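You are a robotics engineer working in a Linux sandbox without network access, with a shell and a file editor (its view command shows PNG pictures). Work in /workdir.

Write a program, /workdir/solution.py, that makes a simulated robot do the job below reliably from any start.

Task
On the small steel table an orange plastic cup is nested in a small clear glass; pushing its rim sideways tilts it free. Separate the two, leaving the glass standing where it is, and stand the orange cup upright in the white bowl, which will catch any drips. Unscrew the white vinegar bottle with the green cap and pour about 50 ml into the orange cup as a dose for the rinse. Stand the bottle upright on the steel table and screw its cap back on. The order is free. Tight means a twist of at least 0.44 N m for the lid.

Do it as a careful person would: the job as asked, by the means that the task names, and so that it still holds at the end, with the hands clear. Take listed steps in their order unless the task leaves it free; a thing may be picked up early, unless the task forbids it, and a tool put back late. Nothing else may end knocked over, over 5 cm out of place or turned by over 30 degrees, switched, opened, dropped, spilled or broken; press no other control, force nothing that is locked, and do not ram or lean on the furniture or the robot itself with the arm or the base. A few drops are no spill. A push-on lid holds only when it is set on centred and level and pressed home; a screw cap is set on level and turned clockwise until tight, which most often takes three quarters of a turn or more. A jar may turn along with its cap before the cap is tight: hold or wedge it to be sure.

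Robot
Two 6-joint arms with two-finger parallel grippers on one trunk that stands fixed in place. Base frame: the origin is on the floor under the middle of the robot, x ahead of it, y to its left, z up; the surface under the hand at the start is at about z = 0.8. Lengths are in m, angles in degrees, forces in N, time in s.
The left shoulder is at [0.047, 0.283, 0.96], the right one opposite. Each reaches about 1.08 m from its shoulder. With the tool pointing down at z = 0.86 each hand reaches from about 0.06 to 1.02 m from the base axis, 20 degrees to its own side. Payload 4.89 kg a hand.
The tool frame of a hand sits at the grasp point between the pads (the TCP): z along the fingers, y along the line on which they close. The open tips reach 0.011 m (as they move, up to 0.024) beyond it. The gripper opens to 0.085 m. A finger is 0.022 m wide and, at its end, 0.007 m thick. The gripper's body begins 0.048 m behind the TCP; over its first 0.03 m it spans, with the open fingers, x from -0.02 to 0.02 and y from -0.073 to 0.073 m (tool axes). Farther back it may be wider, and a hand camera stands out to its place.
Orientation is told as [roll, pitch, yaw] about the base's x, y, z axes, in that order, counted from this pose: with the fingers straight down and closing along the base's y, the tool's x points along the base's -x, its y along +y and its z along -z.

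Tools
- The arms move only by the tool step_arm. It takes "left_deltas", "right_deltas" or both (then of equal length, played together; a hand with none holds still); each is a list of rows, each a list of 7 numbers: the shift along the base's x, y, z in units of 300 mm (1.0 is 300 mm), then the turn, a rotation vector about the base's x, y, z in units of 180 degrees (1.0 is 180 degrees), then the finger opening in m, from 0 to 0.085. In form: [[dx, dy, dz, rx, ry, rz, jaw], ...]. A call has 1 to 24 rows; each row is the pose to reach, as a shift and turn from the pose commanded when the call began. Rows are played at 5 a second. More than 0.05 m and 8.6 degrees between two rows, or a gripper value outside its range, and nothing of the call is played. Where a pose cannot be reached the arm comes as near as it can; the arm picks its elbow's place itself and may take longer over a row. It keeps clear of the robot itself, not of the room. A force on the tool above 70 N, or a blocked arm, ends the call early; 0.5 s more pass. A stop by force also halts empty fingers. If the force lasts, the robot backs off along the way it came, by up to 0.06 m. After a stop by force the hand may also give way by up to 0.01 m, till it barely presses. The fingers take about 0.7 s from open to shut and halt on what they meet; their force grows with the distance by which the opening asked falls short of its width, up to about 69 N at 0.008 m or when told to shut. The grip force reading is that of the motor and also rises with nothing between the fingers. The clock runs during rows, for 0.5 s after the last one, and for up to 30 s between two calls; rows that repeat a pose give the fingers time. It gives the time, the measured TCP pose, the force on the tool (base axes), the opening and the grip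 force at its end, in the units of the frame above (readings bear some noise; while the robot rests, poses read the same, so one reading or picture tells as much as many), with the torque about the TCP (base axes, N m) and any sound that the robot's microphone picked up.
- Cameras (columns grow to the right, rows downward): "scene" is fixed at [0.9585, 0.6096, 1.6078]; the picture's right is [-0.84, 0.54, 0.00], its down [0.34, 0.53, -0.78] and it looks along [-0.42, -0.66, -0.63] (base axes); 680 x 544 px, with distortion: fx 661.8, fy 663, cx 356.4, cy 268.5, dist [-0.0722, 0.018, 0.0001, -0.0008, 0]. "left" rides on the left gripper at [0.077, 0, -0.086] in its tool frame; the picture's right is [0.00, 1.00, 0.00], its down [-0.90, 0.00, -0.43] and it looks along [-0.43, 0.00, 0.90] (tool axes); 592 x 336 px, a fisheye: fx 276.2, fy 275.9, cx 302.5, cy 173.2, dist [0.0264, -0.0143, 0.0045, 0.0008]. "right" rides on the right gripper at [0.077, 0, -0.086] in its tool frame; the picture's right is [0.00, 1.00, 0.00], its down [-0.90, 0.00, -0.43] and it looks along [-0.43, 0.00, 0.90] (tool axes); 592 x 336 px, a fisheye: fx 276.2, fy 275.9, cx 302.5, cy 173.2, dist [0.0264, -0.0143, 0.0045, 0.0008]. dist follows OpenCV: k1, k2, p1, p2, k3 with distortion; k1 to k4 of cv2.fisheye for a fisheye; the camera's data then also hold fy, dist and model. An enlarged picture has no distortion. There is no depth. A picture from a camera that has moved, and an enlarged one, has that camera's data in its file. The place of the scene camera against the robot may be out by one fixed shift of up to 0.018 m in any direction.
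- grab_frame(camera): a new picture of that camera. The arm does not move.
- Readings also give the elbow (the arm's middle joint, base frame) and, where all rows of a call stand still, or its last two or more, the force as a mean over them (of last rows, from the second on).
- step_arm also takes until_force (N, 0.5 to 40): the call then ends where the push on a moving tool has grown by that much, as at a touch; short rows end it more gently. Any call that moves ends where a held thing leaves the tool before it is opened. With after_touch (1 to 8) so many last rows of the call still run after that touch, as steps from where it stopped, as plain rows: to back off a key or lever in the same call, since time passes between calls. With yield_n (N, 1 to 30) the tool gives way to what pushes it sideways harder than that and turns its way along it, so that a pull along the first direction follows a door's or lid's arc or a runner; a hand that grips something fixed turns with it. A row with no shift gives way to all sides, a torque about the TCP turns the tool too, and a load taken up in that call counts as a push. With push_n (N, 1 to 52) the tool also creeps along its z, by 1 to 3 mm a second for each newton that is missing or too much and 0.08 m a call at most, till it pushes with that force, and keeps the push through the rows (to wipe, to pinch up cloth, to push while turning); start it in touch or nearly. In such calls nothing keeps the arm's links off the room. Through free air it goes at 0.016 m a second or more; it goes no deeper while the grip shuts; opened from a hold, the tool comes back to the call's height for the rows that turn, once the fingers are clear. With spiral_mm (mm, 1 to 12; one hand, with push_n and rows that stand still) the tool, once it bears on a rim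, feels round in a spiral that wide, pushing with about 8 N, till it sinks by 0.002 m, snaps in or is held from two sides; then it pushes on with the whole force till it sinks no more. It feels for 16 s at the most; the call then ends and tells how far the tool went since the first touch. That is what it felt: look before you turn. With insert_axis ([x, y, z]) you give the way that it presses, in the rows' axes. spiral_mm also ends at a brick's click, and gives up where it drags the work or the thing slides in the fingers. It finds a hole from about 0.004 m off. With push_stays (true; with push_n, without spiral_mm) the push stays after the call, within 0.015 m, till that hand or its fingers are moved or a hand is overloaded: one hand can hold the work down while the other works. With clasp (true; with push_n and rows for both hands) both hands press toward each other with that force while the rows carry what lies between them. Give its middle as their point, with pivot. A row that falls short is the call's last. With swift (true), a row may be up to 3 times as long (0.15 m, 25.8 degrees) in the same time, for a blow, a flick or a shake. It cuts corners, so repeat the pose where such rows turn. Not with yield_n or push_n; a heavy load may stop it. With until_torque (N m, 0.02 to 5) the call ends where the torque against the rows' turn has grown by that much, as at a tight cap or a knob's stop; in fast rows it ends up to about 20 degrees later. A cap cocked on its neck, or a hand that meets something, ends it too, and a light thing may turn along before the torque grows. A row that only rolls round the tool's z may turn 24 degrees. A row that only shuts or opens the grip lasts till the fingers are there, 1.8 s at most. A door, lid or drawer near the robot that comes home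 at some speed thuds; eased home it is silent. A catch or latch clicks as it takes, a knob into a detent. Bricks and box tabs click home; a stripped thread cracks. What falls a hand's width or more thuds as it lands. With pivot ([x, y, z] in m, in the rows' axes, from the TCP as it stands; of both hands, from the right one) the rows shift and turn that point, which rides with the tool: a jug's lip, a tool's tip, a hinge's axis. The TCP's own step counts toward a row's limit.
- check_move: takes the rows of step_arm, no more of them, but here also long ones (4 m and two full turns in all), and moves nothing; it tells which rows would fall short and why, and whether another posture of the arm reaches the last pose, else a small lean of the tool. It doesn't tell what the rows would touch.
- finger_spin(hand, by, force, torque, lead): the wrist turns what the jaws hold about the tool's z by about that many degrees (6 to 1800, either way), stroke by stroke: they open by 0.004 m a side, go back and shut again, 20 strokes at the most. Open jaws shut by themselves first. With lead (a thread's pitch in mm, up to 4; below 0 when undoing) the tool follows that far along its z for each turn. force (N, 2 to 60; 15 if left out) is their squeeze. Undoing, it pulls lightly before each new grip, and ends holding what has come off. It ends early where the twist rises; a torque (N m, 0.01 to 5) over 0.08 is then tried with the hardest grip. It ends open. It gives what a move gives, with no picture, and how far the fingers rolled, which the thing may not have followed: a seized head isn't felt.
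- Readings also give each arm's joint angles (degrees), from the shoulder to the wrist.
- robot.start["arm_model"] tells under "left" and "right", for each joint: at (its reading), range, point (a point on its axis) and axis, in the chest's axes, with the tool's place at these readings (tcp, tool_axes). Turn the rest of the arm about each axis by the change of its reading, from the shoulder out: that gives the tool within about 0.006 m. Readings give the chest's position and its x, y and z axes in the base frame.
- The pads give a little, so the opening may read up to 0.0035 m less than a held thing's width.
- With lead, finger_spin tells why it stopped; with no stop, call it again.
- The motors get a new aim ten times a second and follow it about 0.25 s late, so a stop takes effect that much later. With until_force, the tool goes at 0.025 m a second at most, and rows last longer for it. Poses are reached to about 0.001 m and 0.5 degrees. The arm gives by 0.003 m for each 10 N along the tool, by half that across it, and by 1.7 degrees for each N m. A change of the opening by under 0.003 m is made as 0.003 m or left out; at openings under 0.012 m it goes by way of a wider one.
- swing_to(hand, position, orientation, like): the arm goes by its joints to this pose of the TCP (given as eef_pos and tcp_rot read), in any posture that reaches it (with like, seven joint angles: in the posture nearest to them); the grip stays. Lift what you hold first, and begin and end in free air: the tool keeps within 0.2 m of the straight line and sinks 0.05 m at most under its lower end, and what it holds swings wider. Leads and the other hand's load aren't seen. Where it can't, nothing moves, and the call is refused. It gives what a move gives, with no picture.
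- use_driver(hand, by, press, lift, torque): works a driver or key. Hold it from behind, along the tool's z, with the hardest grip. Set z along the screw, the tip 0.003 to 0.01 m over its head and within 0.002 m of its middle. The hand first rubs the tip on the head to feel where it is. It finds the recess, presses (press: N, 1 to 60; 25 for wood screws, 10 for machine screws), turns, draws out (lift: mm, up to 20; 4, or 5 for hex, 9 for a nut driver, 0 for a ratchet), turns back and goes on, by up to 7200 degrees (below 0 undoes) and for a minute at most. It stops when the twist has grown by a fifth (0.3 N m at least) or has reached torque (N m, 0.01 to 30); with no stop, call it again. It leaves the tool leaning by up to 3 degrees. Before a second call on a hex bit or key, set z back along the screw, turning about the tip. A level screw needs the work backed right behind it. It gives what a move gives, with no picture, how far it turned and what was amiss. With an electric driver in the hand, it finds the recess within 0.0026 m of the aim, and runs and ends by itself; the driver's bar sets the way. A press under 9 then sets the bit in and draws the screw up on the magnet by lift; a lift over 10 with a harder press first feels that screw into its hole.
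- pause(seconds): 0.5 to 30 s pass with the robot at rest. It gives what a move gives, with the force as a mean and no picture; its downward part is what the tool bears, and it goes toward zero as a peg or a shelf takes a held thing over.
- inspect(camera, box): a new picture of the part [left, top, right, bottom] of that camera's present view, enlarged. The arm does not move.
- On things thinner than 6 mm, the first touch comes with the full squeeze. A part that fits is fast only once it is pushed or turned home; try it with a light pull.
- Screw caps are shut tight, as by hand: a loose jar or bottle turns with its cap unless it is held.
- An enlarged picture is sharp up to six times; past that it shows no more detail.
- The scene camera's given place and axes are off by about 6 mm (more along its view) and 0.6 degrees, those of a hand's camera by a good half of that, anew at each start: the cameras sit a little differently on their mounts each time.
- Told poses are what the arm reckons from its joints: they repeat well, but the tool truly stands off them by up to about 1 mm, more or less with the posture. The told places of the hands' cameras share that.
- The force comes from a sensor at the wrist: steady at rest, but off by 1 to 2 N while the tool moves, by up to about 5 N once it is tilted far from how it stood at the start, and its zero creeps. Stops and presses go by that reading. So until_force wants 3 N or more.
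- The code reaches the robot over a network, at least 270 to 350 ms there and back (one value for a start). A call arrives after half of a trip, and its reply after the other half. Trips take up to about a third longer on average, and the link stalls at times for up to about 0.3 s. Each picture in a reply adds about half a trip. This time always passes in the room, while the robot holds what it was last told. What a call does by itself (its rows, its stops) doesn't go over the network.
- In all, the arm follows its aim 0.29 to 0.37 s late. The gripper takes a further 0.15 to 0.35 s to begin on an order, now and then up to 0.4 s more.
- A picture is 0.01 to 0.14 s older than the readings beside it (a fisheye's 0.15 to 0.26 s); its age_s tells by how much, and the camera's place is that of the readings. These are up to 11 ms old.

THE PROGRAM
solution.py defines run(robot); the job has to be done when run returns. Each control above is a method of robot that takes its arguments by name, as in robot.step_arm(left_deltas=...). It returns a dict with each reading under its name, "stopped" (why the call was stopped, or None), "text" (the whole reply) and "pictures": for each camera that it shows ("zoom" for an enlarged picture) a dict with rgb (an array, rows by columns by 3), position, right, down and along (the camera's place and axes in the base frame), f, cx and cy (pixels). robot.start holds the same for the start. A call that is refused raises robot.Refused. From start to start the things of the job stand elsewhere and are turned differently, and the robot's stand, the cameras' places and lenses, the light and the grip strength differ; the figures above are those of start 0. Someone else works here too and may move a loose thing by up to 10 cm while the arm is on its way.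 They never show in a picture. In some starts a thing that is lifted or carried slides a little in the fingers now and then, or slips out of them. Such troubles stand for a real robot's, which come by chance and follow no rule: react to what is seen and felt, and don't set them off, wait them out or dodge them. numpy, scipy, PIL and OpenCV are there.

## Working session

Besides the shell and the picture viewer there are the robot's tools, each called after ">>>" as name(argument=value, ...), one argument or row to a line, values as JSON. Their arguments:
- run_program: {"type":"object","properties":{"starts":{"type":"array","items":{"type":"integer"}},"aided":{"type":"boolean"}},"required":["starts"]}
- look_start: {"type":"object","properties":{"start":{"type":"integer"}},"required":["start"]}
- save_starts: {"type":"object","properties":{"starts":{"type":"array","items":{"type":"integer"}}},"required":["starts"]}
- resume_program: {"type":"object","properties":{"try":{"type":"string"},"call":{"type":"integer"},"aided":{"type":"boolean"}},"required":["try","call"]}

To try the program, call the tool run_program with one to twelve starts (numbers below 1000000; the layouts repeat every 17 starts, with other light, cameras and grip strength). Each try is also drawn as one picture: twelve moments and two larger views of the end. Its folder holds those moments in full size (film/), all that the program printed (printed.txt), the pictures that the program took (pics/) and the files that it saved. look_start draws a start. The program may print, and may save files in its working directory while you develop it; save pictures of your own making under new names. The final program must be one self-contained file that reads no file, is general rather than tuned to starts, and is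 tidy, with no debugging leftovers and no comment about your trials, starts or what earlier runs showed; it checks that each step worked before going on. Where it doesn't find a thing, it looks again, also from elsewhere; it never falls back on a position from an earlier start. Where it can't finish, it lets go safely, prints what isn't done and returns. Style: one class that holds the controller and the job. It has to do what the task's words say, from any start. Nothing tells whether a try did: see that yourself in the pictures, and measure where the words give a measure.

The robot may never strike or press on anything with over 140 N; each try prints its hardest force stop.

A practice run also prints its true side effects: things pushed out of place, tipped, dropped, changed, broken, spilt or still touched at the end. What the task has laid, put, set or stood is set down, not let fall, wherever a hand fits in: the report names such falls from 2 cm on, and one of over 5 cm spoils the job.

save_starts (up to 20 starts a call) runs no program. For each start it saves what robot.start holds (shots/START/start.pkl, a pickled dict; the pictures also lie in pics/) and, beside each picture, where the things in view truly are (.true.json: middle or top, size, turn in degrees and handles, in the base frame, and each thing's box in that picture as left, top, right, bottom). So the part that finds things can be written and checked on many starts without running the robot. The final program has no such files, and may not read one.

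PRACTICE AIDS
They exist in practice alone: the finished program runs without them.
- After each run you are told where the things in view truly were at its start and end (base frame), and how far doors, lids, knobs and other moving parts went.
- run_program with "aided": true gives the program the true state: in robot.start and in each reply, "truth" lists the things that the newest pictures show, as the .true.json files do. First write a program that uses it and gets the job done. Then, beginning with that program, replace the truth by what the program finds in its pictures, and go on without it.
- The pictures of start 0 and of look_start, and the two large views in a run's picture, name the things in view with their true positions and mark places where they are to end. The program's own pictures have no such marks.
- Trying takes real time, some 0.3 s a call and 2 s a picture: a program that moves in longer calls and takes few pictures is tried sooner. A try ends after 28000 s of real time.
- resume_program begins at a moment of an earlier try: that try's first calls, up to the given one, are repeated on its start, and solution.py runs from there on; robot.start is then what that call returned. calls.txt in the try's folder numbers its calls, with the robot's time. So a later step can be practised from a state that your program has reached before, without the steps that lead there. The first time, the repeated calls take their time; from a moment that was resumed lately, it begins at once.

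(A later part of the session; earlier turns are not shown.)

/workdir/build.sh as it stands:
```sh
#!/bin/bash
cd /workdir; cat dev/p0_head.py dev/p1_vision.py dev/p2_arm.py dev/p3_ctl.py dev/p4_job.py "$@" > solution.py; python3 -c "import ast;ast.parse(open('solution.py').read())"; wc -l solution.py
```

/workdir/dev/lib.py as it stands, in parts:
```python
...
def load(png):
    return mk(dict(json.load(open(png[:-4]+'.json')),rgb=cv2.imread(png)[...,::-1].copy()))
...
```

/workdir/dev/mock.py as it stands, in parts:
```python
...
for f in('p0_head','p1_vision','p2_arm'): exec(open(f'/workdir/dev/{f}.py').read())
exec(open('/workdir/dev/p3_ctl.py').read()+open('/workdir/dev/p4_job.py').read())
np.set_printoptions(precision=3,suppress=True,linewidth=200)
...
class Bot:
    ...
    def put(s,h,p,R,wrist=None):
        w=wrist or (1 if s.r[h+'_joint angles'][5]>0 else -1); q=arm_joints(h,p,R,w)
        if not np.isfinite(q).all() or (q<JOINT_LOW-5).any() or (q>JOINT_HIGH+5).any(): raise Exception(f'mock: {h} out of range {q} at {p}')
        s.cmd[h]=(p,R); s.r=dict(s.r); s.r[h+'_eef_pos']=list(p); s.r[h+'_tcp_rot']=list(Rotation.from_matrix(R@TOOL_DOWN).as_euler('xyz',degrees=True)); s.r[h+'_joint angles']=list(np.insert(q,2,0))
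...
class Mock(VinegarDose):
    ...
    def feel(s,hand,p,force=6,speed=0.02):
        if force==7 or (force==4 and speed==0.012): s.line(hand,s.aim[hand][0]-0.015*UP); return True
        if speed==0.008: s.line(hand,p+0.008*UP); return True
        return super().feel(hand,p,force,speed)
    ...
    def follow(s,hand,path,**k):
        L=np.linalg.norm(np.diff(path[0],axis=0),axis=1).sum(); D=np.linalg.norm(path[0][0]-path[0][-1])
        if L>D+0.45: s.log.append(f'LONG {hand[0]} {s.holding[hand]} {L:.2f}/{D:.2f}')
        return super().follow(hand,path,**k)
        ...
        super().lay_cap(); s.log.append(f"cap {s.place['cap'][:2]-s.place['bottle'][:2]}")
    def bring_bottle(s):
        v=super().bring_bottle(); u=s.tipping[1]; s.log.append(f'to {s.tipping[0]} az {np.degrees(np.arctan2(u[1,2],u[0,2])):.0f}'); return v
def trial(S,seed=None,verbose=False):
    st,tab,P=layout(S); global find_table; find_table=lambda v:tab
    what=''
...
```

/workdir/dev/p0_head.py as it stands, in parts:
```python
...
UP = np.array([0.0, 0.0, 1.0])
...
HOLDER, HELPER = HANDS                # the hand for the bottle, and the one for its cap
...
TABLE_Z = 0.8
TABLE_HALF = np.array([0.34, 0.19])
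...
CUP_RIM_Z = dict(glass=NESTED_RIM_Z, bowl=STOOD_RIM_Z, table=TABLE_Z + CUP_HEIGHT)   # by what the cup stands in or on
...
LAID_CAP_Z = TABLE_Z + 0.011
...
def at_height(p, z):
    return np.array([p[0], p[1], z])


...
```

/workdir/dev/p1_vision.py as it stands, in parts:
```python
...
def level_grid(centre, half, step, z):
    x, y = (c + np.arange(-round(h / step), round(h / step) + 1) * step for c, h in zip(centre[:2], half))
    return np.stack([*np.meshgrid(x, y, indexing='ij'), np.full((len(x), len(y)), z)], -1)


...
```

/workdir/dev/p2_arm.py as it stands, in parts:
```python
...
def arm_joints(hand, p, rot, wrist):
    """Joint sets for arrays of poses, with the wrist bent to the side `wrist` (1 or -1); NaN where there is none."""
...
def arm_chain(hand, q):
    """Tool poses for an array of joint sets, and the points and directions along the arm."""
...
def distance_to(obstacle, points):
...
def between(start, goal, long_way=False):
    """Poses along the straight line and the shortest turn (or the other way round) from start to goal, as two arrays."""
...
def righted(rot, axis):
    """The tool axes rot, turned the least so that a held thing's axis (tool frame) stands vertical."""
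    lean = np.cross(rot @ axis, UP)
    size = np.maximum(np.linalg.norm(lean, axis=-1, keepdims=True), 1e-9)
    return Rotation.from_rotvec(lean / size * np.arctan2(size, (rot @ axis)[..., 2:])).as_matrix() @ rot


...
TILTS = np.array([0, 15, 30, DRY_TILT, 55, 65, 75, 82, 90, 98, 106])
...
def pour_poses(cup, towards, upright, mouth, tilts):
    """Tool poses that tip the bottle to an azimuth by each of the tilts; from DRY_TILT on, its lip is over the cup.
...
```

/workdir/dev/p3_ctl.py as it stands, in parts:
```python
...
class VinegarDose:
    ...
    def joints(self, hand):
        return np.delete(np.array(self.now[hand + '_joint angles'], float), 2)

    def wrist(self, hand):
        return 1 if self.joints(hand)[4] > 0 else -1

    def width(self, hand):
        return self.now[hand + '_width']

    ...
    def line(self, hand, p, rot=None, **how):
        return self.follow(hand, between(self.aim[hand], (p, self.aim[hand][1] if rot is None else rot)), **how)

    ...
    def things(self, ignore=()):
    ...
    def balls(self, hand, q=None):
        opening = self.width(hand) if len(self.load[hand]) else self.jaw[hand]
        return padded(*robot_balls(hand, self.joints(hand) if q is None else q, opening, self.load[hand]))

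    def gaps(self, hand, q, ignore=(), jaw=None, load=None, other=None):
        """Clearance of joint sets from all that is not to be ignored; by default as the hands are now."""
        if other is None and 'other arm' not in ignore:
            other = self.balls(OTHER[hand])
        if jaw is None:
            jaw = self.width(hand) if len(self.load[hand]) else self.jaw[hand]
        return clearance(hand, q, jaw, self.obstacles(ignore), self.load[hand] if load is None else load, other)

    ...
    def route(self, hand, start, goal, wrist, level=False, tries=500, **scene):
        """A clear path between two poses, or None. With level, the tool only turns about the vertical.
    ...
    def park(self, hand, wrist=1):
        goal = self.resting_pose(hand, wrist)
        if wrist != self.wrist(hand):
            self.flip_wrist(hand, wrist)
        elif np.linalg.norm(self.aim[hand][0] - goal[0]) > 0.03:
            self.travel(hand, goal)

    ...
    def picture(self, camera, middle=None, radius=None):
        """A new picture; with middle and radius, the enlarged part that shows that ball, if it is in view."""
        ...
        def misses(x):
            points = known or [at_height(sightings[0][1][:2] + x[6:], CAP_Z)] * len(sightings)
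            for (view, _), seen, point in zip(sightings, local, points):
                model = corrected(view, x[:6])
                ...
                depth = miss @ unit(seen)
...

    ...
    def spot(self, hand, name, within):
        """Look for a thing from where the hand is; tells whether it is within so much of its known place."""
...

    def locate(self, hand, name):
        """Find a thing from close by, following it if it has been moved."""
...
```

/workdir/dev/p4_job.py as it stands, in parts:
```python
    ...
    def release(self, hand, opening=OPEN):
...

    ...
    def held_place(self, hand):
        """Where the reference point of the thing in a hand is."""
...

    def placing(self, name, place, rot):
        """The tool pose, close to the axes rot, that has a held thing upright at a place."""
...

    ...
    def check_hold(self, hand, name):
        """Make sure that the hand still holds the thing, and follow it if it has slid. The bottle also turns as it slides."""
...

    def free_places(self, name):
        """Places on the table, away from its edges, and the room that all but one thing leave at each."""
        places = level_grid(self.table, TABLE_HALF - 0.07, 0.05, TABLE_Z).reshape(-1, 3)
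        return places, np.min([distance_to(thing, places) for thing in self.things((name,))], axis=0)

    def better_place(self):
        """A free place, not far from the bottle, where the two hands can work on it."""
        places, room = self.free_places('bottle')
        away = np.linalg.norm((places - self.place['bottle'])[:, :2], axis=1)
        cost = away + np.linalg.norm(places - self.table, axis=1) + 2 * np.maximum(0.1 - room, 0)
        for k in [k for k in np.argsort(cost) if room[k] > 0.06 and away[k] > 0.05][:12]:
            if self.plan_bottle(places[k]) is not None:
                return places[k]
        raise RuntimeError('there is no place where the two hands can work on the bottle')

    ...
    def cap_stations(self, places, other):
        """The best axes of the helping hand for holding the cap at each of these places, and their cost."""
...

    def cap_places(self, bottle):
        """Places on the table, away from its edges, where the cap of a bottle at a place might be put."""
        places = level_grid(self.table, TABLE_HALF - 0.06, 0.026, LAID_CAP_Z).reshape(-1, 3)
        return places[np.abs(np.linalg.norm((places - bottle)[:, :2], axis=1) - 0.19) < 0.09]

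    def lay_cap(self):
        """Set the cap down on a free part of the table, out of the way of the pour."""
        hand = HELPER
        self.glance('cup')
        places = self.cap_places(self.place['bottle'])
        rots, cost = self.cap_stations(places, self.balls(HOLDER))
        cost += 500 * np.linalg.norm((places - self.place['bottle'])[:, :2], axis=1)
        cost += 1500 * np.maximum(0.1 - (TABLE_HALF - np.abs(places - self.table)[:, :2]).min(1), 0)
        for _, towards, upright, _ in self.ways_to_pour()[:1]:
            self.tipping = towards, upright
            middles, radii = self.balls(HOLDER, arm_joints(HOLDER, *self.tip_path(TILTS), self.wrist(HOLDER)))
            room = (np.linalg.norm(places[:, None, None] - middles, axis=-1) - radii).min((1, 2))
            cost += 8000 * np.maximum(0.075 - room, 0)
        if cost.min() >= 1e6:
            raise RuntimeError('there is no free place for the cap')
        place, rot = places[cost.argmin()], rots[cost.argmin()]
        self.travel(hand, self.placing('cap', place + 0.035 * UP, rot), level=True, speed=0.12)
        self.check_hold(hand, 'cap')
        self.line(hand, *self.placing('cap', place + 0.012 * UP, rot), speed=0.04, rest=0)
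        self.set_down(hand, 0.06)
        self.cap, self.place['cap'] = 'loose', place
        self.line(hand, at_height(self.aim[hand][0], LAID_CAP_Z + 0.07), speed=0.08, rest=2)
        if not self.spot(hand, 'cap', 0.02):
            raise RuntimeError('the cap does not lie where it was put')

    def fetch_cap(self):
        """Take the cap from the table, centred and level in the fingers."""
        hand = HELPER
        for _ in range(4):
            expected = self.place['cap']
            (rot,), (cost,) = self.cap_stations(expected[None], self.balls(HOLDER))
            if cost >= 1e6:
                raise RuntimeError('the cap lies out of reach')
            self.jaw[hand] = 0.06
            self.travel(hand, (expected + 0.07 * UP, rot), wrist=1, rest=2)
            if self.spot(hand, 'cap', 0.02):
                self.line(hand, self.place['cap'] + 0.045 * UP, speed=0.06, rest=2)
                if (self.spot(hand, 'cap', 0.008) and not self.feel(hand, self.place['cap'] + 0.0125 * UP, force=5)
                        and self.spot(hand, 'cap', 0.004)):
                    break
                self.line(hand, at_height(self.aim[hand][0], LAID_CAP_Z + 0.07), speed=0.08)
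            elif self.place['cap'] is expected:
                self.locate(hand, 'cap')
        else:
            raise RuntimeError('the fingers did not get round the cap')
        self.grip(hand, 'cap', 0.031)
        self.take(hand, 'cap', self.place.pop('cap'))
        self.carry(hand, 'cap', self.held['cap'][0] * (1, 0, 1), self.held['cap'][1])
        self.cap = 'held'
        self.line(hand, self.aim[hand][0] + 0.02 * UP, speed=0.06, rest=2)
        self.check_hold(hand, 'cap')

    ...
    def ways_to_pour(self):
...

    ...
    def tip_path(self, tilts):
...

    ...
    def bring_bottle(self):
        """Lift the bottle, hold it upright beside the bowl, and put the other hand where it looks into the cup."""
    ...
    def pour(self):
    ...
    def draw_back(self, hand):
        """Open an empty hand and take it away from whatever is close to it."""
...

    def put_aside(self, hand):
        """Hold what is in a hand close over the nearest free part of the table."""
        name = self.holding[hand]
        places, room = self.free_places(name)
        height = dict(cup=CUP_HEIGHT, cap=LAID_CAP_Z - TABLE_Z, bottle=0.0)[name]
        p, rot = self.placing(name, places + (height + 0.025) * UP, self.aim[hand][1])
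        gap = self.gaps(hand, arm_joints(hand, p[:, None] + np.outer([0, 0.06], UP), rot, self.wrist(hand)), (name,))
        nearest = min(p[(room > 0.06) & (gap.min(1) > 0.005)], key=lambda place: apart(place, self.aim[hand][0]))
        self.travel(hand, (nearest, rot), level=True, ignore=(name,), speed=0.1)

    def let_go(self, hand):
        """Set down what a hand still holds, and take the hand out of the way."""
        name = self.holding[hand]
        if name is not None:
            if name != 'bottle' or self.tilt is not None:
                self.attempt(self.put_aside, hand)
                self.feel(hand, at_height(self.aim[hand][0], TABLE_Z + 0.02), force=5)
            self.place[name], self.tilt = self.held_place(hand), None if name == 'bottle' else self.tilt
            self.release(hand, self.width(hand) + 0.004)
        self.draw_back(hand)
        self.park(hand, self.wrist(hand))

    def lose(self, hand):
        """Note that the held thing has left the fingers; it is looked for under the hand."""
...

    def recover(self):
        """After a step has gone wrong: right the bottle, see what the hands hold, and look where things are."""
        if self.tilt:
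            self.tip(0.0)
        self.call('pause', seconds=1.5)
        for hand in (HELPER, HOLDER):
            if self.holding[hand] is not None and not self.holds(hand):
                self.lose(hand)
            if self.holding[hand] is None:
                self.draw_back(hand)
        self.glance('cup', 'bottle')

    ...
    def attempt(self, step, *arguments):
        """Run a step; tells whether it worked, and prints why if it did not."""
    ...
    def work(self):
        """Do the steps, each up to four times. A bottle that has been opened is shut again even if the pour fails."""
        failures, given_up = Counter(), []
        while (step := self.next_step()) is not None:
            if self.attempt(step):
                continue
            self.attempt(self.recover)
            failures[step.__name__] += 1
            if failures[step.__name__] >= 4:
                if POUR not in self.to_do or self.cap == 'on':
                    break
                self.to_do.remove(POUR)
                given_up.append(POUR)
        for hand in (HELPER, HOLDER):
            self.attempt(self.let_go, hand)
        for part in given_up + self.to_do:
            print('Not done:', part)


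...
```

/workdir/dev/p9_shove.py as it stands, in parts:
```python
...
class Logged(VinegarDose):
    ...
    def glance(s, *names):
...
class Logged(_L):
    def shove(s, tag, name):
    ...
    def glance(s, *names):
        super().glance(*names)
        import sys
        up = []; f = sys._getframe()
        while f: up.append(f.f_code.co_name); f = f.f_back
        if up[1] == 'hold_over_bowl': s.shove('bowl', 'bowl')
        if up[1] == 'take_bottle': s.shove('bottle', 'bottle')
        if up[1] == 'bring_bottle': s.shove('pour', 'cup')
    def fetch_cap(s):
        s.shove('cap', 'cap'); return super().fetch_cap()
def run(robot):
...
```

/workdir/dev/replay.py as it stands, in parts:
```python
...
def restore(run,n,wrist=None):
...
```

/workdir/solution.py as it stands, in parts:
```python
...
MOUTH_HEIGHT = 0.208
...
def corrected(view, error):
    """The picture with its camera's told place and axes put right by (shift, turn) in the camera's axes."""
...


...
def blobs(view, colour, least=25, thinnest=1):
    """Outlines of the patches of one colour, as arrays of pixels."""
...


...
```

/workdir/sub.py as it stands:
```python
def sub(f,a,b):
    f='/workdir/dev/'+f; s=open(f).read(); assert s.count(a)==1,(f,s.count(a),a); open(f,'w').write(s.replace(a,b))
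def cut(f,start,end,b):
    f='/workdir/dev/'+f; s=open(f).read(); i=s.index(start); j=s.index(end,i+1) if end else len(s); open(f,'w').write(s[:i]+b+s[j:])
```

```bash
cd /workdir && cat > dev/e9.py <<'E'
exec(open('/workdir/dev/replay.py').read())
import re
m=restore('024_start126',88,dict(left=1))
print(m.joints('left'),m.joints('right'),m.place)
o=m.route
def r(hand,start,goal,wrist,level=False,tries=500,**sc):
    a,b=(arm_joints(hand,*e,wrist) for e in (start,goal)); res=o(hand,start,goal,wrist,level,tries,**sc)
    print('route',hand,start[0],goal[0],a,b,m.gaps(hand,np.array([a,b]),**sc),res is not None)
    if res is None:
        for ig in ('table','bottle','cup','glass','mug','other arm'): print(ig,m.gaps(hand,np.array([a,b]),(ig,)))
    return res
m.route=r
m.lay_cap()
E
grep -m3 'left_joint' runs/024_start126/printed.txt; python - <<'E'
import pickle
d=pickle.load(open('/workdir/runs/024_start126/d088_cap.pkl','rb')); print(d['now']['left_joint angles'],d['now']['right_joint angles'])
E
OMP_NUM_THREADS=1 python dev/e9.py 2>&1 | tail -12
```

```text
[44.7, 29.1, 0.0, 111.1, 45.2, -104.8, 1.5] [20.6, 4.3, 0.0, 98.5, 103.0, 89.6, -149.3]
Traceback (most recent call last):
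  File "/workdir/dev/e9.py", line 3, in <module>
    m=restore('024_start126',88,dict(left=1))
  File "<string>", line 8, in restore
  File "<string>", line 20, in put
Exception: mock: left out of range [  44.599   53.748  111.931  250.513  104.542 -178.7  ] at [ 0.494 -0.111  0.91 ]
```

```bash
cd /workdir && sed -i 's/dict(left=1)/dict(left=-1)/' dev/e9.py && OMP_NUM_THREADS=1 python dev/e9.py 2>&1 | tail -16
```

```text
[  44.599   29.053  111.072   44.959 -104.542    1.3  ] [  20.555    4.326   98.49   103.02    89.656 -149.345] {'bottle': array([ 0.494, -0.112,  0.985]), 'mug': array([ 0.859, -0.125,  0.875]), 'glass': array([ 0.74 , -0.045,  0.878]), 'cup': array([0.668, 0.108, 0.874])}
route right [ 0.495 -0.112  1.055] [0.719 0.009 0.858] [  20.555    4.326   98.49   103.02    89.656 -149.345] [ 23.237  47.049  65.493 112.94   89.953 -96.763] [ 0.009 -0.001] False
table [ 0.009 -0.001]
bottle [ 0.01  -0.001]
cup [ 0.009 -0.001]
glass [0.009 0.024]
mug [ 0.009 -0.001]
other arm [ 0.009 -0.001]
Traceback (most recent call last):
  File "/workdir/dev/e9.py", line 13, in <module>
    m.lay_cap()
    ~~~~~~~~~^^
  File "<string>", line 73, in lay_cap
  File "<string>", line 918, in lay_cap
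  File "<string>", line 208, in travel
RuntimeError: there is no clear way for the right arm
```

```bash
cd /workdir && grep -l 'slipped out\|left the tool' runs/*/printed.txt; for f in $(grep -l 'slipped out\|left the tool' runs/*/printed.txt); do echo "== $f"; grep -B5 -A7 -m1 'slipped out\|left the tool' $f | cut -c1-230; done | head -90
```

```text
runs/016_start0/printed.txt
runs/020_start100/printed.txt
== runs/016_start0/printed.txt
[67 154 r353]     finger_spin {'time': 153.5, 'fingers rolled': -340.0, 'strokes': 3} [0.5932, 0.0328, 1.0203] 0.0352 [0.593, 0.033, 1.008] | rolled -340.0
[69 157 r363]    hold cap True w 0.0352 [ 0. -0. 12.] [-0.003  0.003 -1.   ] tilt 0.0 err [-0.4 -0.3 -0.2] true tilt 0 true in tool [ 0.4 -0.3 11.8]
[70 157 r366]    hold bottle True w 0.0651 [-109.8    0.2    9.4] [ 0.996  0.002 -0.085] tilt 0.0 err [ 0.  -0.7  0. ] true tilt 0 true in tool [-6.2 -0.3  0.7]
[70 157 r366] pour
[70 157 r366]  bring_bottle
[72 165 r387]     stop: stopped in row 8 (right hand): the held thing left the tool; the commanded pose is now the measured one | heard: thud
[72 165 r387]   raised RuntimeError('the right arm was stopped: stopped in row 8 (right hand): the held thing left the tool; the commanded pose is now the measured one')
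[72 165 r387]  raised RuntimeError('the right arm was stopped: stopped in row 8 (right hand): the held thing left the tool; the commanded pose is now the measured one')
CRASH RuntimeError('the right arm was stopped: stopped in row 8 (right hand): the held thing left the tool; the commanded pose is now the measured one') [('run', 1551), ('work', 1473), ('pour', 1362), ('bring_bottle', 1297), ('par
..........
END ['pour the dose', 'stand the bottle up and screw its cap tight'] poured 0.0 t 165 calls 72 cpu 7
== runs/020_start100/printed.txt
[73 164 r412]    hold cap True w 0.0352 [-0. -0. 12.] [ 0.002  0.002 -1.   ] tilt 0.0 err [-0.5  0.1  0.2] true tilt 0 true in tool [ 0.4  0.2 12.2]
[74 164 r416]    hold bottle True w 0.0637 [-109.7    2.1   10.8] [ 0.996 -0.003 -0.091] tilt 0.4 err [-1.5  1.8 -0.2] true tilt 0 true in tool [-5.9 -0.5  1.8]
[74 164 r416] lay_cap
[75 164 r420]    see cup scene None [ 0.583 -0.019  0.874] sc 0.77 dz 0.0 err [-1.  1.]
[77 171 r441]    hold cap True w 0.0352 [-1.5 -0.  13.3] [ 0.002  0.002 -1.   ] tilt 0.2 err [-1.3  0.3 -1.4] true tilt 0 true in tool [-0.1  0.3 11.9]
[78 174 r446]  !! stop: stopped in row 5 (right hand): the held thing left the tool; the commanded pose is now the measured  | heard: None
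[78 174 r446]  !! raised RuntimeError('the right arm was stopped: stopped in row 5 (right hand): the held thing left the tool; the commanded pose is now the measured one')
lay cap: the right arm was stopped: stopped in row 5 (right hand): the held thing left the tool; the commanded pose is now the measured one
[78 174 r446] !! recover
[83 182 r470]   see cup scene None [ 0.583 -0.019  0.874] sc 0.81 dz 0.0 err [-1.  1.]
[83 182 r470]   see cap scene None [0.6493 0.1532 0.811 ] sc 0.88 dz -45.3 err [-1.7  0.2]
[84 182 r473] !! after {'bottle': ([0.483, 0.24, 0.904], 0, 84), 'cup': ([0.584, -0.02, 0.839], 0, 84), 'cap': ([0.651, 0.153, 0.811], 0, 84)}
[84 182 r473] pour
```

```bash
cd /workdir && python - <<'E'
from sub import *
cut('p4_job.py','    def free_places(self, name):','    def better_place','''    def free_places(self, name, room, step=0.05):
        """Places on the table, away from its edges, where all things but one leave so much room; and the room at each."""
        places = level_grid(self.table, TABLE_HALF - 0.065, step, TABLE_Z).reshape(-1, 3)
        left = np.min([distance_to(thing, places) for thing in self.things((name,))], axis=0)
        return places[left > room], left[left > room]

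''')
sub('p4_job.py',"""        places, room = self.free_places('bottle')
""","""        places, room = self.free_places('bottle', 0.06)
""")
sub('p4_job.py',"if room[k] > 0.06 and away[k] > 0.05][:12]","if away[k] > 0.05][:12]")
sub('p4_job.py',"""        places, room = self.free_places(name)
""","""        places, _ = self.free_places(name, 0.06)
""")
sub('p4_job.py',"p[(room > 0.06) & (gap.min(1) > 0.005)]","p[gap.min(1) > 0.005]")
cut('p4_job.py','    def cap_places(self, bottle):','        self.check_hold(hand, \'cap\')\n        self.line(hand, *self.placing(\'cap\', place + 0.012','''    def cap_places(self, bottle):
        """Free places where the cap of a bottle at a place might be put."""
        places = self.free_places('bottle', 0.04, 0.026)[0] + (LAID_CAP_Z - TABLE_Z) * UP
        return places[np.abs(np.linalg.norm((places - bottle)[:, :2], axis=1) - 0.19) < 0.09]

    def lay_cap(self):
        """Set the cap down on a free part of the table, out of the way of the pour."""
        hand = HELPER
        self.glance('cup')
        places = self.cap_places(self.place['bottle'])
        rots, cost = self.cap_stations(places, self.balls(HOLDER))
        cost += 500 * np.linalg.norm((places - self.place['bottle'])[:, :2], axis=1)
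        cost += 1500 * np.maximum(0.1 - (TABLE_HALF - np.abs(places - self.table)[:, :2]).min(1), 0)
        for _, towards, upright, _ in self.ways_to_pour()[:1]:
            self.tipping = towards, upright
            middles, radii = self.balls(HOLDER, arm_joints(HOLDER, *self.tip_path(TILTS), self.wrist(HOLDER)))
            room = (np.linalg.norm(places[:, None, None] - middles, axis=-1) - radii).min((1, 2))
            cost += 8000 * np.maximum(0.075 - room, 0)
        for k in [k for k in np.argsort(cost) if cost[k] < 1e6][:10]:
            place, rot = places[k], rots[k]
            path = self.route(hand, self.aim[hand], self.placing('cap', place + 0.035 * UP, rot), 1, True, 150)
            if path is not None:
                break
        else:
            raise RuntimeError('there is no free place for the cap')
        self.follow(hand, path, speed=0.12)
''')
sub('p4_job.py','''        """Take the cap from the table, centred and level in the fingers."""''','''        """Take the cap from the table, centred and level in the fingers. If need be, the other arm makes way."""''')
sub('p4_job.py',"""                raise RuntimeError('the cap lies out of reach')
""","""                self.let_go(HOLDER)
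                self.locate(hand, 'cap')
                continue
""")
cut('p4_job.py','    def let_go(self, hand):','    def recover(self):','''    def part_with(self, hand, opening):
        """Note that the thing of a hand is now on the table under it."""
        name, under = self.holding[hand], self.held_place(hand)
        self.release(hand, opening)
        if name == 'bottle':
            self.place[name], self.tilt = at_height(under, self.place[name][2]), None
        elif name == 'cap':
            self.place[name], self.cap = at_height(under, LAID_CAP_Z), 'loose'
        else:
            self.place[name] = at_height(under, CUP_RIM_Z['table'])

    def let_go(self, hand):
        """Set down what a hand still holds, and take the hand out of the way."""
        name = self.holding[hand]
        if name is not None:
            if name != 'bottle' or self.tilt is not None:
                self.attempt(self.put_aside, hand)
                self.feel(hand, at_height(self.aim[hand][0], TABLE_Z + 0.02), force=5)
            self.part_with(hand, self.width(hand) + 0.004)
        self.draw_back(hand)
        self.park(hand, self.wrist(hand))

''')
sub('p4_job.py',"self.lose(hand)","self.part_with(hand, self.jaw[hand])")
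E
grep -n 'level_grid(self.table' dev/p4_job.py; python - <<'E'
import numpy as np
for h,st in ((0.34-0.065,0.05),(0.19-0.065,0.05),(0.34-0.065,0.026),(0.19-0.065,0.026),(0.28,0.026),(0.13,0.026),(0.27,.05),(.12,.05)): print(h,st,round(h/st)*st)
E
export OMP_NUM_THREADS=1; (python dev/mock.py 0 1 2 3 4 5 6 7 8 > /tmp/a.txt &  python dev/mock.py 9 10 11 12 13 14 15 16 > /tmp/b.txt; wait); cat /tmp/a.txt /tmp/b.txt | cut -c1-220
```

```text
295:        places = level_grid(self.table, TABLE_HALF - 0.065, step, TABLE_Z).reshape(-1, 3)
0.275 0.05 0.30000000000000004
0.125 0.05 0.1
0.275 0.026 0.286
0.125 0.026 0.13
0.28 0.026 0.286
0.13 0.026 0.13
0.27 0.05 0.25
0.12 0.05 0.1
0 None  B [0.593 0.033] W [0.426 0.132] C [0.74 0.16] ok | cup:l lean 0 w-1 az 10 dip 5 (1.4s) cap [ 0.137 -0.055] to 75 az 5 | t 398 calls 211 cpu 4
1 None  B [0.316 0.163] W [0.582 0.14 ] C [0.74  0.211] ok | cup:l lean 0 w1 az -110 dip 5 (0.8s) cap [ 0.05  -0.135] to 315 az -115 | t 387 calls 207 cpu 2
2 None  B [ 0.362 -0.109] W [ 0.592 -0.169] C [0.74  0.002] ok | cup:l lean 0 w-1 az -50 dip 5 (0.6s) cap [0.134 0.167] to 270 az -20 | t 396 calls 212 cpu 3
3 None  B [0.438 0.035] W [0.569 0.072] C [ 0.79 -0.08] ok | cup:r lean 0 w-1 az -10 dip 5 (0.9s) cap [ 0.16  -0.133] to 60 az -10 | t 395 calls 213 cpu 3
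4 None  B [0.4  0.13] W [ 0.453 -0.075] C [0.656 0.07 ] ok | cup:l lean 0 none w1 az -140 dip 5 (0.7s) MOVE [0.4  0.13] w1 az -140 dip 5 (0.7s) cap [ 0.2   -0.128] to 285 az -145 | t 431 calls 231 cpu 4
5 None  B [ 0.373 -0.097] W [0.727 0.081] C [ 0.79  -0.105] ok | cup:r lean 0 w-1 az -50 dip 5 (0.8s) cap [ 0.173 -0.027] to 45 az -25 | t 394 calls 211 cpu 3
6 None  B [0.477 0.018] W [0.433 0.203] C [0.739 0.07 ] ok | cup:l lean 0 w1 az -140 dip 5 (0.8s) cap [ 0.199 -0.042] to 255 az -175 | t 397 calls 211 cpu 3
7 None  B [ 0.496 -0.111] W [0.669 0.105] C [ 0.74  -0.045] ok | cup:r lean 0 w-1 az -30 dip 5 (1.4s) cap [0.182 0.011] to 60 az -10 | t 403 calls 218 cpu 4
8 None  B [ 0.435 -0.047] W [ 0.579 -0.105] C [ 0.754 -0.03 ] ok | cup:l lean 0 w1 az -140 dip 5 (0.8s) cap [-0.071 -0.103] to 300 az -130 | t 385 calls 209 cpu 3
9 None  B [ 0.533 -0.152] W [0.422 0.065] C [ 0.761 -0.03 ] ok | cup:l lean 0 w-1 az -10 dip 5 (1.3s) cap [0.143 0.158] to 75 az 5 | t 407 calls 216 cpu 4
10 None  B [0.473 0.13 ] W [0.624 0.015] C [0.79  0.151] ok | cup:l lean 0 w1 az -130 dip 5 (0.9s) cap [-0.057 -0.126] to 300 az -130 | t 385 calls 209 cpu 3
11 None  B [0.583 0.119] W [0.414 0.079] C [ 0.78 -0.03] ok | cup:r lean 0 w1 az -130 dip 5 (1.3s) cap [ 0.017 -0.139] to 255 az -175 | t 391 calls 207 cpu 4
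12 None  B [0.49  0.187] W [0.487 0.04 ] C [0.79  0.064] ok | cup:l lean 0 w1 az -130 dip 5 (1.2s) cap [ 0.16  -0.079] to 285 az -145 | t 387 calls 208 cpu 4
13 None  B [0.557 0.101] W [ 0.459 -0.031] C [ 0.79  -0.065] ok | cup:r lean 0 w1 az -140 dip 5 (1.1s) cap [ 0.067 -0.149] to 270 az -160 | t 385 calls 207 cpu 4
14 None  B [0.448 0.207] W [0.601 0.055] C [0.74  0.104] ok | cup:l lean 0 w1 az -130 dip 5 (0.9s) cap [-0.082 -0.099] to 315 az -115 | t 383 calls 207 cpu 4
15 None  B [0.485 0.24 ] W [ 0.586 -0.022] C [0.79 0.19] ok | cup:l lean 0 w1 az -130 dip 5 (0.8s) cap [ 0.165 -0.082] to 300 az -130 | t 393 calls 211 cpu 3
16 None  B [0.373 0.116] W [ 0.458 -0.025] C [0.676 0.02 ] ok | cup:l lean 0 w1 az -140 dip 5 (0.6s) cap [ 0.225 -0.008] to 300 az -130 | t 386 calls 209 cpu 3
```

```bash
cd /workdir && sed -i 's/TABLE_HALF - 0.065, step/TABLE_HALF - 0.07, step/' dev/p4_job.py && awk 'length>120 {print FILENAME":"FNR": "$0}' dev/p[0-4]*.py
```

```text
dev/p2_arm.py:172:     """Poses along the straight line and the shortest turn (or the other way round) from start to goal, as two arrays."""
dev/p2_arm.py:187:     chosen = [(azimuth, dip, roll) for dip in dips for azimuth in azimuths for roll in ((0,) if dip == 90 else (0, 180))]
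dev/p3_ctl.py:167:                 return between(a, b, long_way=(np.abs(np.diff(arm_joints(hand, *between(a, b), wrist)[:, 5])) > 180).any())
dev/p3_ctl.py:174:             return np.clip(gap - 0.003 + 0.15 * np.maximum(far - 0.05, 0), np.minimum(gap - 0.003 + aside / 2, 0.01), 0.025)
dev/p3_ctl.py:248:         return corrected(dict(picture, camera=camera, told=(np.array(picture['position'], float), axes)), self.error[camera])
dev/p3_ctl.py:301:             return np.concatenate([x[:6] / spread, x[6:]] + [np.append(across / (0.002 * distance), depth / (0.04 * distance))
dev/p4_job.py:62:                 arcs = [outline[np.abs(outline[:, 0] - middle) < side - middle] for outline in blobs(view, 'green', 15000, 9)]
dev/p4_job.py:84:         """Make sure that the hand still holds the thing, and follow it if it has slid. The bottle also turns as it slides."""
dev/p4_job.py:268:         """The wrist's posture and the tool axes for taking a bottle at a place from the side; None if there are none."""
dev/p4_job.py:283:                 cost = (min(costs) + 5000 * max(0.04 - room[k], 0) + 2 * max(35 - np.abs(q[k, :, 4]).min(), 0) + 5 * dip)
dev/p4_job.py:288:             if (cost < 150).sum() > 3 and self.route(HOLDER, (grip + 0.03 * UP, rot), arm_chain(HOLDER, before)[:2], wrist,
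dev/p4_job.py:294:         """Places on the table, away from its edges, where all things but one leave so much room; and the room at each."""
dev/p4_job.py:353:             if self.spot(HELPER, 'bottle', 0.003) and not self.feel(HOLDER, grip, force=6) and self.spot(HELPER, 'bottle', 0.004):
dev/p4_job.py:503:         return pour_poses(self.place['cup'], towards, righted(upright, axis), foot + MOUTH_HEIGHT * axis, np.asarray(tilts, float))
```

```bash
cd /workdir && python - <<'E'
from sub import *
sub('p2_arm.py','"""Poses along the straight line and the shortest turn (or the other way round) from start to goal, as two arrays."""','"""Poses along the straight line and the shortest turn (or the other way round) from start to goal."""')
sub('p2_arm.py',"""    chosen = [(azimuth, dip, roll) for dip in dips for azimuth in azimuths for roll in ((0,) if dip == 90 else (0, 180))]
""","""    chosen = [(azimuth, dip, roll) for dip in dips for azimuth in azimuths
              for roll in ((0,) if dip == 90 else (0, 180))]
""")
sub('p3_ctl.py',"""                return between(a, b, long_way=(np.abs(np.diff(arm_joints(hand, *between(a, b), wrist)[:, 5])) > 180).any())
""","""                roll = arm_joints(hand, *between(a, b), wrist)[:, 5]
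                return between(a, b, long_way=(np.abs(np.diff(roll)) > 180).any())
""")
sub('p3_ctl.py',"""            return np.clip(gap - 0.003 + 0.15 * np.maximum(far - 0.05, 0), np.minimum(gap - 0.003 + aside / 2, 0.01), 0.025)
""","""            least = np.minimum(gap - 0.003 + aside / 2, 0.01)
            return np.clip(gap - 0.003 + 0.15 * np.maximum(far - 0.05, 0), least, 0.025)
""")
sub('p3_ctl.py',"""        return corrected(dict(picture, camera=camera, told=(np.array(picture['position'], float), axes)), self.error[camera])
""","""        told = np.array(picture['position'], float), axes
        return corrected(dict(picture, camera=camera, told=told), self.error[camera])
""")
sub('p3_ctl.py',"""            return np.concatenate([x[:6] / spread, x[6:]] + [np.append(across / (0.002 * distance), depth / (0.04 * distance))
                                                             for across, depth, distance in misses(x)])
""","""            weighed = [np.append(across / 0.002, depth / 0.04) / distance for across, depth, distance in misses(x)]
            return np.concatenate([x[:6] / spread, x[6:], *weighed])
""")
sub('p4_job.py',"""                arcs = [outline[np.abs(outline[:, 0] - middle) < side - middle] for outline in blobs(view, 'green', 15000, 9)]
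""","""                arcs = [outline[np.abs(outline[:, 0] - middle) < side - middle]
                        for outline in blobs(view, 'green', 15000, 9)]
""")
sub('p4_job.py','''"""Make sure that the hand still holds the thing, and follow it if it has slid. The bottle also turns as it slides."""''','''"""Make sure that the hand still holds the thing, and follow it if it has slid or, as the bottle may, turned."""''')
sub('p4_job.py','''"""The wrist's posture and the tool axes for taking a bottle at a place from the side; None if there are none."""''','''"""The wrist's posture and the tool axes for taking a bottle at a place from the side, or None."""''')
sub('p4_job.py',"""                cost = (min(costs) + 5000 * max(0.04 - room[k], 0) + 2 * max(35 - np.abs(q[k, :, 4]).min(), 0) + 5 * dip)
""","""                cost = min(costs) + 5000 * max(0.04 - room[k], 0) + 2 * max(35 - np.abs(q[k, :, 4]).min(), 0) + 5 * dip
""")
sub('p4_job.py',"""            if (cost < 150).sum() > 3 and self.route(HOLDER, (grip + 0.03 * UP, rot), arm_chain(HOLDER, before)[:2], wrist,
                                                     True, 60, jaw=0.064, load=load, **scene) is not None:
""","""            ends = (grip + 0.03 * UP, rot), arm_chain(HOLDER, before)[:2]
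            if (cost < 150).sum() > 3 and self.route(HOLDER, *ends, wrist, True, 60, jaw=0.064, load=load, **scene):
""")
sub('p4_job.py','''"""Places on the table, away from its edges, where all things but one leave so much room; and the room at each."""''','''"""Places away from the table's edges where all things but one leave so much room, and the room at each."""''')
sub('p4_job.py',"""            if self.spot(HELPER, 'bottle', 0.003) and not self.feel(HOLDER, grip, force=6) and self.spot(HELPER, 'bottle', 0.004):
""","""            if (self.spot(HELPER, 'bottle', 0.003) and not self.feel(HOLDER, grip, force=6)
                    and self.spot(HELPER, 'bottle', 0.004)):
""")
sub('p4_job.py',"""        return pour_poses(self.place['cup'], towards, righted(upright, axis), foot + MOUTH_HEIGHT * axis, np.asarray(tilts, float))
""","""        return pour_poses(self.place['cup'], towards, righted(upright, axis), foot + MOUTH_HEIGHT * axis, tilts)
""")
E
awk 'length>120 {print FILENAME":"FNR": "$0}' dev/p[0-4]*.py
./build.sh; python - <<'E'
import ast,re
src=open('/workdir/solution.py').read(); t=ast.parse(src)
names=[n.name for n in ast.walk(t) if isinstance(n,ast.FunctionDef)]+[x.id for n in t.body if isinstance(n,ast.Assign) for tg in n.targets for x in ast.walk(tg) if isinstance(x,ast.Name)]
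print('unused',[n for n in names if len(re.findall(r'\b'+n+r'\b',src))<2])
attrs=set(re.findall(r'self\.(\w+)',src)); print([a for a in attrs if len(re.findall(r'\b'+a+r'\b',src))<2])
E
export OMP_NUM_THREADS=1; (python dev/mock.py r 0 40 > /tmp/a.txt &  python dev/mock.py r 40 80 > /tmp/b.txt; wait); grep -h 'FAIL\|^[0-9]*$' /tmp/a.txt /tmp/b.txt | cut -c1-250
```

```text
1821 solution.py
unused ['__init__']
[]
40
40
```

```bash
cd /workdir && python - <<'E'
from sub import *
sub('p9_shove.py',"        if up[1] == 'bring_bottle': s.shove('pour', 'cup')\n","")
sub('p9_shove.py',"    def fetch_cap(s):\n","    def bring_bottle(s):\n        s.shove('pour', 'cup'); return super().bring_bottle()\n    def fetch_cap(s):\n")
sub('p4_job.py',"""        for part in given_up + self.to_do:
""","""        print(f'The orange cup holds about {self.poured:.0f} ml.')
        for part in given_up + self.to_do:
""")
E
./build.sh dev/p9_shove.py
```

```text
1948 solution.py
```

>>> run_program(
  starts=[125,126,128,129,130],
  aided=true,
)

```text
start 125: the program ran to its end; ended at 447 s after 251 calls; force stops 0; side effects: none; picture: runs/025_start125/film.png
truly, at the start (base frame, m): dosing cup middle [0.739, 0.07, 0.843], turned 90.0 degrees; breakfast bowl middle [0.433, 0.203, 0.827], turned 15.0 degrees; cleaning vinegar bottle middle [0.477, 0.018, 0.904], turned -10.0 degrees; ware table top [0.65, 0.08, 0.8], turned 90.0 degrees; stud press lever middle [0.649, -0.33, 1.089], turned to -0.0 degrees (shut 0.0, open 19.0); lid middle [0.477, 0.018, 1.0], turned -10.0 degrees; press ram middle [0.69, -0.33, 0.991], slid to -0.0 (shut 0.0, open 0.042); apron strap middle [0.548, -0.325, 0.862], its own corners [[0.586, -0.459, 0.861], [0.594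, -0.199, 0.861], [0.523, -0.193, 0.861], [0.514, -0.451, 0.862]], 100% lying open; lid middle [0.94, -0.22, 1.11], turned -100.0 degrees; small glass middle [0.739, 0.07, 0.825], turned 90.0 degrees
truly, at the end (base frame, m): dosing cup middle [0.432, 0.203, 0.839], turned 75.0 degrees; breakfast bowl middle [0.433, 0.203, 0.827], turned 15.0 degrees; cleaning vinegar bottle middle [0.476, 0.02, 0.904], turned -6.0 degrees; ware table top [0.65, 0.08, 0.8], turned 90.0 degrees; stud press lever middle [0.649, -0.33, 1.089], turned to -0.0 degrees (shut 0.0, open 19.0); lid middle [0.476, 0.02, 1.0], turned 49.0 degrees; press ram middle [0.69, -0.33, 0.991], slid to -0.0 (shut 0.0, open 0.042)
truly, parts that move: stud press lever turns from 0 (shut) to 19 (open) degrees: -0 at the start, -0 to -0 on the way, -0 at the end; press ram slides from 0 (shut) to 42 (open) mm: -0 at the start, -0 to -0 on the way, -0 at the end
ded pose is now the measured one'} [0.4761, 0.0203, 1.0158] 0.0348 [0.476, 0.021, 1.004] | rolled None
[241 396 r1700] tighten
[244 429 r1757]    stop: the twist at the wrist rose to the torque asked for | heard: None
[244 429 r1757]     finger_spin {'time': 428.6, 'fingers rolled': 259.0, 'strokes': 4} [0.4761, 0.0205, 1.0119] 0.052 [0.476, 0.02, 1.001] | rolled 259.0
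[246 431 r1764]    see bottle right 0.02 [0.4766 0.0212 1.    ] sc 0.99 dz 0.9 err [0.6 1.2]
[246 431 r1764] let_go right
[247 436 r1771] let_go left
The orange cup holds about 51 ml.
                                                                                                                                                                                                                                                                                                                                                                                                                                                                                                                                                                                                                                                                                                                                                                                                                                                                                                                                                                                                                                                                                                                                                                                                                                                                                                                                                                                                                                                                                                                                                                                                                                                                                                                                                                                                                                                                                                                                                                            |
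END [] poured 51.3 t 447 calls 251 cpu 16

start 126: the program ran to its end; ended at 624 s after 371 calls; force stops 0; side effects: none; picture: runs/025_start126/film.png
truly, at the start (base frame, m): dosing cup middle [0.74, -0.045, 0.843], turned 90.0 degrees; breakfast bowl middle [0.669, 0.105, 0.827], turned 104.0 degrees; cleaning vinegar bottle middle [0.496, -0.111, 0.904], turned -32.0 degrees; ware table top [0.6, 0.03, 0.8], turned 90.0 degrees; stud press lever middle [0.599, -0.38, 1.089], turned to -0.0 degrees (shut 0.0, open 19.0); lid middle [0.496, -0.111, 1.0], turned -32.0 degrees; press ram middle [0.64, -0.38, 0.991], slid to -0.0 (shut 0.0, open 0.042); apron strap middle [0.498, -0.375, 0.862], its own corners [[0.536, -0.509, 0.861], [0.544, -0.249, 0.861], [0.473, -0.243, 0.861], [0.464, -0.501, 0.862]], 100% lying open; lid middle [0.89, -0.27, 1.11], turned -100.0 degrees
truly, at the end (base frame, m): dosing cup middle [0.667, 0.108, 0.839], turned 89.0 degrees; breakfast bowl middle [0.669, 0.105, 0.827], turned 104.0 degrees; cleaning vinegar bottle middle [0.514, -0.123, 0.904], turned -33.0 degrees; ware table top [0.6, 0.03, 0.8], turned 90.0 degrees; stud press lever middle [0.599, -0.38, 1.089], turned to -0.0 degrees (shut 0.0, open 19.0); press ram middle [0.64, -0.38, 0.991], slid to -0.0 (shut 0.0, open 0.042); apron strap middle [0.498, -0.375, 0.862], its own corners [[0.536, -0.509, 0.861], [0.544, -0.249, 0.861], [0.473, -0.243, 0.861], [0.464, -0.501, 0.862]], 100% lying open
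truly, parts that move: stud press lever turns from 0 (shut) to 19 (open) degrees: -0 at the start, -0 to -0 on the way, -0 at the end; press ram slides from 0 (shut) to 42 (open) mm: -0 at the start, -0 to -0 on the way, -0 at the end
212]   see cup scene None [0.665 0.109 0.874] sc 0.81 dz 0.0 err [-2.  1.]
[362 596 r2215] !! after {'bottle': ([0.514, -0.123, 0.904], 0, 362), 'cup': ([0.667, 0.108, 0.839], 0, 362), 'cap': ([0.496, -0.112, 1.058], 1, 362)}
[362 596 r2215] let_go right
[364 605 r2240]    stop: stopped in row 9 (right hand): the force on the tool changed by as much as was asked; the commanded  | heard: None
[369 618 r2270] let_go left
The orange cup holds about 49 ml.
Not done: stand the bottle up and screw its cap tight
                                                                                                                                                                                                                                                                                                                                                                                                                                                                                                                                                                                                                                                                                                                                                                                                                                                                                                                                                                                                                                                                                                                                                                                                                                                                                                                                                                                                                                                                                                                                                                                                                                                                                                                     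                                                                                                                                                                                                                                                       |
END ['stand the bottle up and screw its cap tight'] poured 49.4 t 624 calls 371 cpu 36

start 128: the program ran to its end; ended at 484 s after 277 calls; force stops 0; side effects: none; picture: runs/025_start128/film.png
truly, at the start (base frame, m): dosing cup middle [0.761, -0.03, 0.843], turned 90.0 degrees; breakfast bowl middle [0.422, 0.065, 0.827], turned -104.0 degrees; cleaning vinegar bottle middle [0.533, -0.152, 0.904], turned -77.0 degrees; ware table top [0.65, -0.02, 0.8], turned 90.0 degrees; stud press lever middle [0.649, -0.43, 1.089], turned to -0.0 degrees (shut 0.0, open 19.0); lid middle [0.533, -0.152, 1.0], turned -77.0 degrees; press ram middle [0.69, -0.43, 0.991], slid to -0.0 (shut 0.0, open 0.042); apron strap middle [0.548, -0.425, 0.862], its own corners [[0.586, -0.559, 0.861], [0.594, -0.299, 0.861], [0.523, -0.293, 0.861], [0.514, -0.551, 0.862]], 100% lying open
truly, at the end (base frame, m): dosing cup middle [0.423, 0.065, 0.839], turned 105.0 degrees; breakfast bowl middle [0.422, 0.065, 0.827], turned -104.0 degrees; cleaning vinegar bottle middle [0.533, -0.15, 0.904], turned -83.0 degrees; ware table top [0.65, -0.02, 0.8], turned 90.0 degrees; lid middle [0.533, -0.15, 1.001], turned 6.0 degrees; stud press lever middle [0.649, -0.43, 1.089], turned to -0.0 degrees (shut 0.0, open 19.0)
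truly, parts that move: stud press lever turns from 0 (shut) to 19 (open) degrees: -0 at the start, -0 to -0 on the way, -0 at the end; press ram slides from 0 (shut) to 42 (open) mm: -0 at the start, -0 to -0 on the way, -0 at the end
now the measured one'} [0.5343, -0.1503, 1.0157] 0.0352 [0.535, -0.151, 1.004] | rolled None
[266 430 r1660] tighten
[269 463 r1712]    stop: the twist at the wrist rose to the torque asked for | heard: None
[269 463 r1712]     finger_spin {'time': 463.4, 'fingers rolled': 256.0, 'strokes': 4} [0.5339, -0.1507, 1.0124] 0.0528 [0.534, -0.151, 1.001] | rolled 256.0
[271 466 r1719]    see bottle right 0.02 [ 0.533  -0.1504  1.    ] sc 0.98 dz -1.5 err [-0.  -0.4]
[271 466 r1719] let_go right
[272 470 r1725] let_go left
The orange cup holds about 52 ml.
                                                                                                                                                                                                                                                                                                                                                                                                                                                                                                                                                                                                                                                                                                                                                                                                                                                                                                                                                                                                                                                                                                                                                                                                                                                                                                                                                                                                                                                                                                                                                                                                                                                                        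                                                                                                                                                                                                                                                                                                    |
END [] poured 52.3 t 484 calls 277 cpu 17

start 129: the program ran to its end; ended at 431 s after 243 calls; force stops 0; side effects: none; picture: runs/025_start129/film.png
truly, at the start (base frame, m): dosing cup middle [0.79, 0.151, 0.843], turned 90.0 degrees; breakfast bowl middle [0.624, 0.015, 0.827], turned 91.0 degrees; cleaning vinegar bottle middle [0.473, 0.13, 0.904], turned -40.0 degrees; ware table top [0.65, 0.03, 0.8], turned 90.0 degrees; lid middle [0.473, 0.13, 1.0], turned -40.0 degrees; stud press lever middle [0.649, -0.38, 1.089], turned to -0.0 degrees (shut 0.0, open 19.0); press ram middle [0.69, -0.38, 0.991], slid to -0.0 (shut 0.0, open 0.042); apron strap middle [0.548, -0.375, 0.862], its own corners [[0.586, -0.509, 0.861], [0.594, -0.249, 0.861], [0.523, -0.243, 0.861], [0.514, -0.501, 0.862]], 100% lying open
truly, at the end (base frame, m): dosing cup middle [0.625, 0.015, 0.839], turned 77.0 degrees; breakfast bowl middle [0.624, 0.015, 0.827], turned 91.0 degrees; cleaning vinegar bottle middle [0.472, 0.131, 0.904], turned -48.0 degrees; ware table top [0.65, 0.03, 0.8], turned 90.0 degrees; lid middle [0.472, 0.131, 1.001], turned 43.0 degrees; stud press lever middle [0.649, -0.38, 1.089], turned to -0.0 degrees (shut 0.0, open 19.0); press ram middle [0.69, -0.38, 0.991], slid to -0.0 (shut 0.0, open 0.042)
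truly, parts that move: stud press lever turns from 0 (shut) to 19 (open) degrees: -0 at the start, -0 to -0 on the way, -0 at the end; press ram slides from 0 (shut) to 42 (open) mm: -0 at the start, -0 to -0 on the way, -0 at the end
 pose is now the measured one'} [0.4721, 0.1305, 1.0164] 0.0347 [0.472, 0.13, 1.004] | rolled None
[233 379 r1580] tighten
[236 412 r1685]    stop: the twist at the wrist rose to the torque asked for | heard: None
[236 412 r1685]     finger_spin {'time': 412.1, 'fingers rolled': 249.0, 'strokes': 4} [0.4717, 0.1307, 1.0127] 0.0522 [0.472, 0.131, 1.001] | rolled 249.0
[238 415 r1692]    see bottle right 0.02 [0.4718 0.132  1.    ] sc 0.99 dz 0.9 err [-0.2  1. ]
[238 415 r1692] let_go right
[239 420 r1699] let_go left
The orange cup holds about 53 ml.
                                                                                                                                                                                                                                                                                                                                                                                                                                                                                                                                                                                                                                                                                                                                                                                                                                                                                                                                                                                                                                                                                                                                                                                                                                                                                                                                                                                                                                                                                                                                                                                                                                                                        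                                                                                                                                                                                                                                                                                                    |
END [] poured 53.3 t 431 calls 243 cpu 14

start 130: the program ran to its end; ended at 424 s after 234 calls; force stops 0; side effects: none; picture: runs/025_start130/film.png
truly, at the start (base frame, m): dosing cup middle [0.78, -0.03, 0.843], turned 90.0 degrees; breakfast bowl middle [0.414, 0.079, 0.827], turned -58.0 degrees; cleaning vinegar bottle middle [0.583, 0.119, 0.904], turned -120.0 degrees; ware table top [0.6, -0.02, 0.8], turned 90.0 degrees; lid middle [0.583, 0.119, 1.0], turned -120.0 degrees; stud press lever middle [0.599, -0.43, 1.089], turned to -0.0 degrees (shut 0.0, open 19.0); press ram middle [0.64, -0.43, 0.991], slid to -0.0 (shut 0.0, open 0.042); lid middle [0.89, -0.32, 1.11], turned -100.0 degrees; small glass middle [0.78, -0.03, 0.825], turned 90.0 degrees; apron strap middle [0.498, -0.425, 0.862], its own corners [[0.536, -0.559, 0.861], [0.544, -0.299, 0.861], [0.473, -0.293, 0.861], [0.464, -0.551, 0.862]], 100% lying open; softener bottle middle [0.89, -0.32, 0.989], turned -100.0 degrees
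truly, at the end (base frame, m): dosing cup middle [0.413, 0.082, 0.839], turned 102.0 degrees; breakfast bowl middle [0.414, 0.079, 0.827], turned -57.0 degrees; cleaning vinegar bottle middle [0.585, 0.118, 0.904], turned -116.0 degrees; ware table top [0.6, -0.02, 0.8], turned 90.0 degrees; stud press lever middle [0.599, -0.43, 1.089], turned to -0.0 degrees (shut 0.0, open 19.0); lid middle [0.585, 0.118, 1.001], turned -100.0 degrees; press ram middle [0.64, -0.43, 0.991], slid to -0.0 (shut 0.0, open 0.042); apron strap middle [0.498, -0.425, 0.862], its own corners [[0.536, -0.559, 0.861], [0.544, -0.299, 0.861], [0.473, -0.293, 0.861], [0.464, -0.551, 0.862]], 100% lying open
truly, parts that move: stud press lever turns from 0 (shut) to 19 (open) degrees: -0 at the start, -0 to -0 on the way, -0 at the end; press ram slides from 0 (shut) to 42 (open) mm: -0 at the start, -0 to -0 on the way, -0 at the end
17 (right hand): the force on the tool changed by as much as was asked; the commanded | heard: None
[224 372 r1446] tighten
[227 405 r1594]    stop: the twist at the wrist rose to the torque asked for | heard: None
[227 405 r1594]     finger_spin {'time': 404.6, 'fingers rolled': 259.0, 'strokes': 4} [0.584, 0.1183, 1.0127] 0.0515 [0.585, 0.118, 1.001] | rolled 259.0
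[229 407 r1609]    see bottle right 0.02 [0.5849 0.1184 1.    ] sc 0.99 dz 0.7 err [-0.1  0.4]
[229 407 r1609] let_go right
[230 412 r1630] let_go left
The orange cup holds about 51 ml.
                                                                                                                                                                                                                                                                                                                                                                                                                                                                                                                                                                                                                                                                                                                                                                                                                                                                                                                                                                                                                                                                                                                                                                                                                                                                                                                                                                                                                                                                                                                                                                                                                                                                                                                                                                                                                                                                                                                                                                            |
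END [] poured 50.8 t 424 calls 234 cpu 17
```

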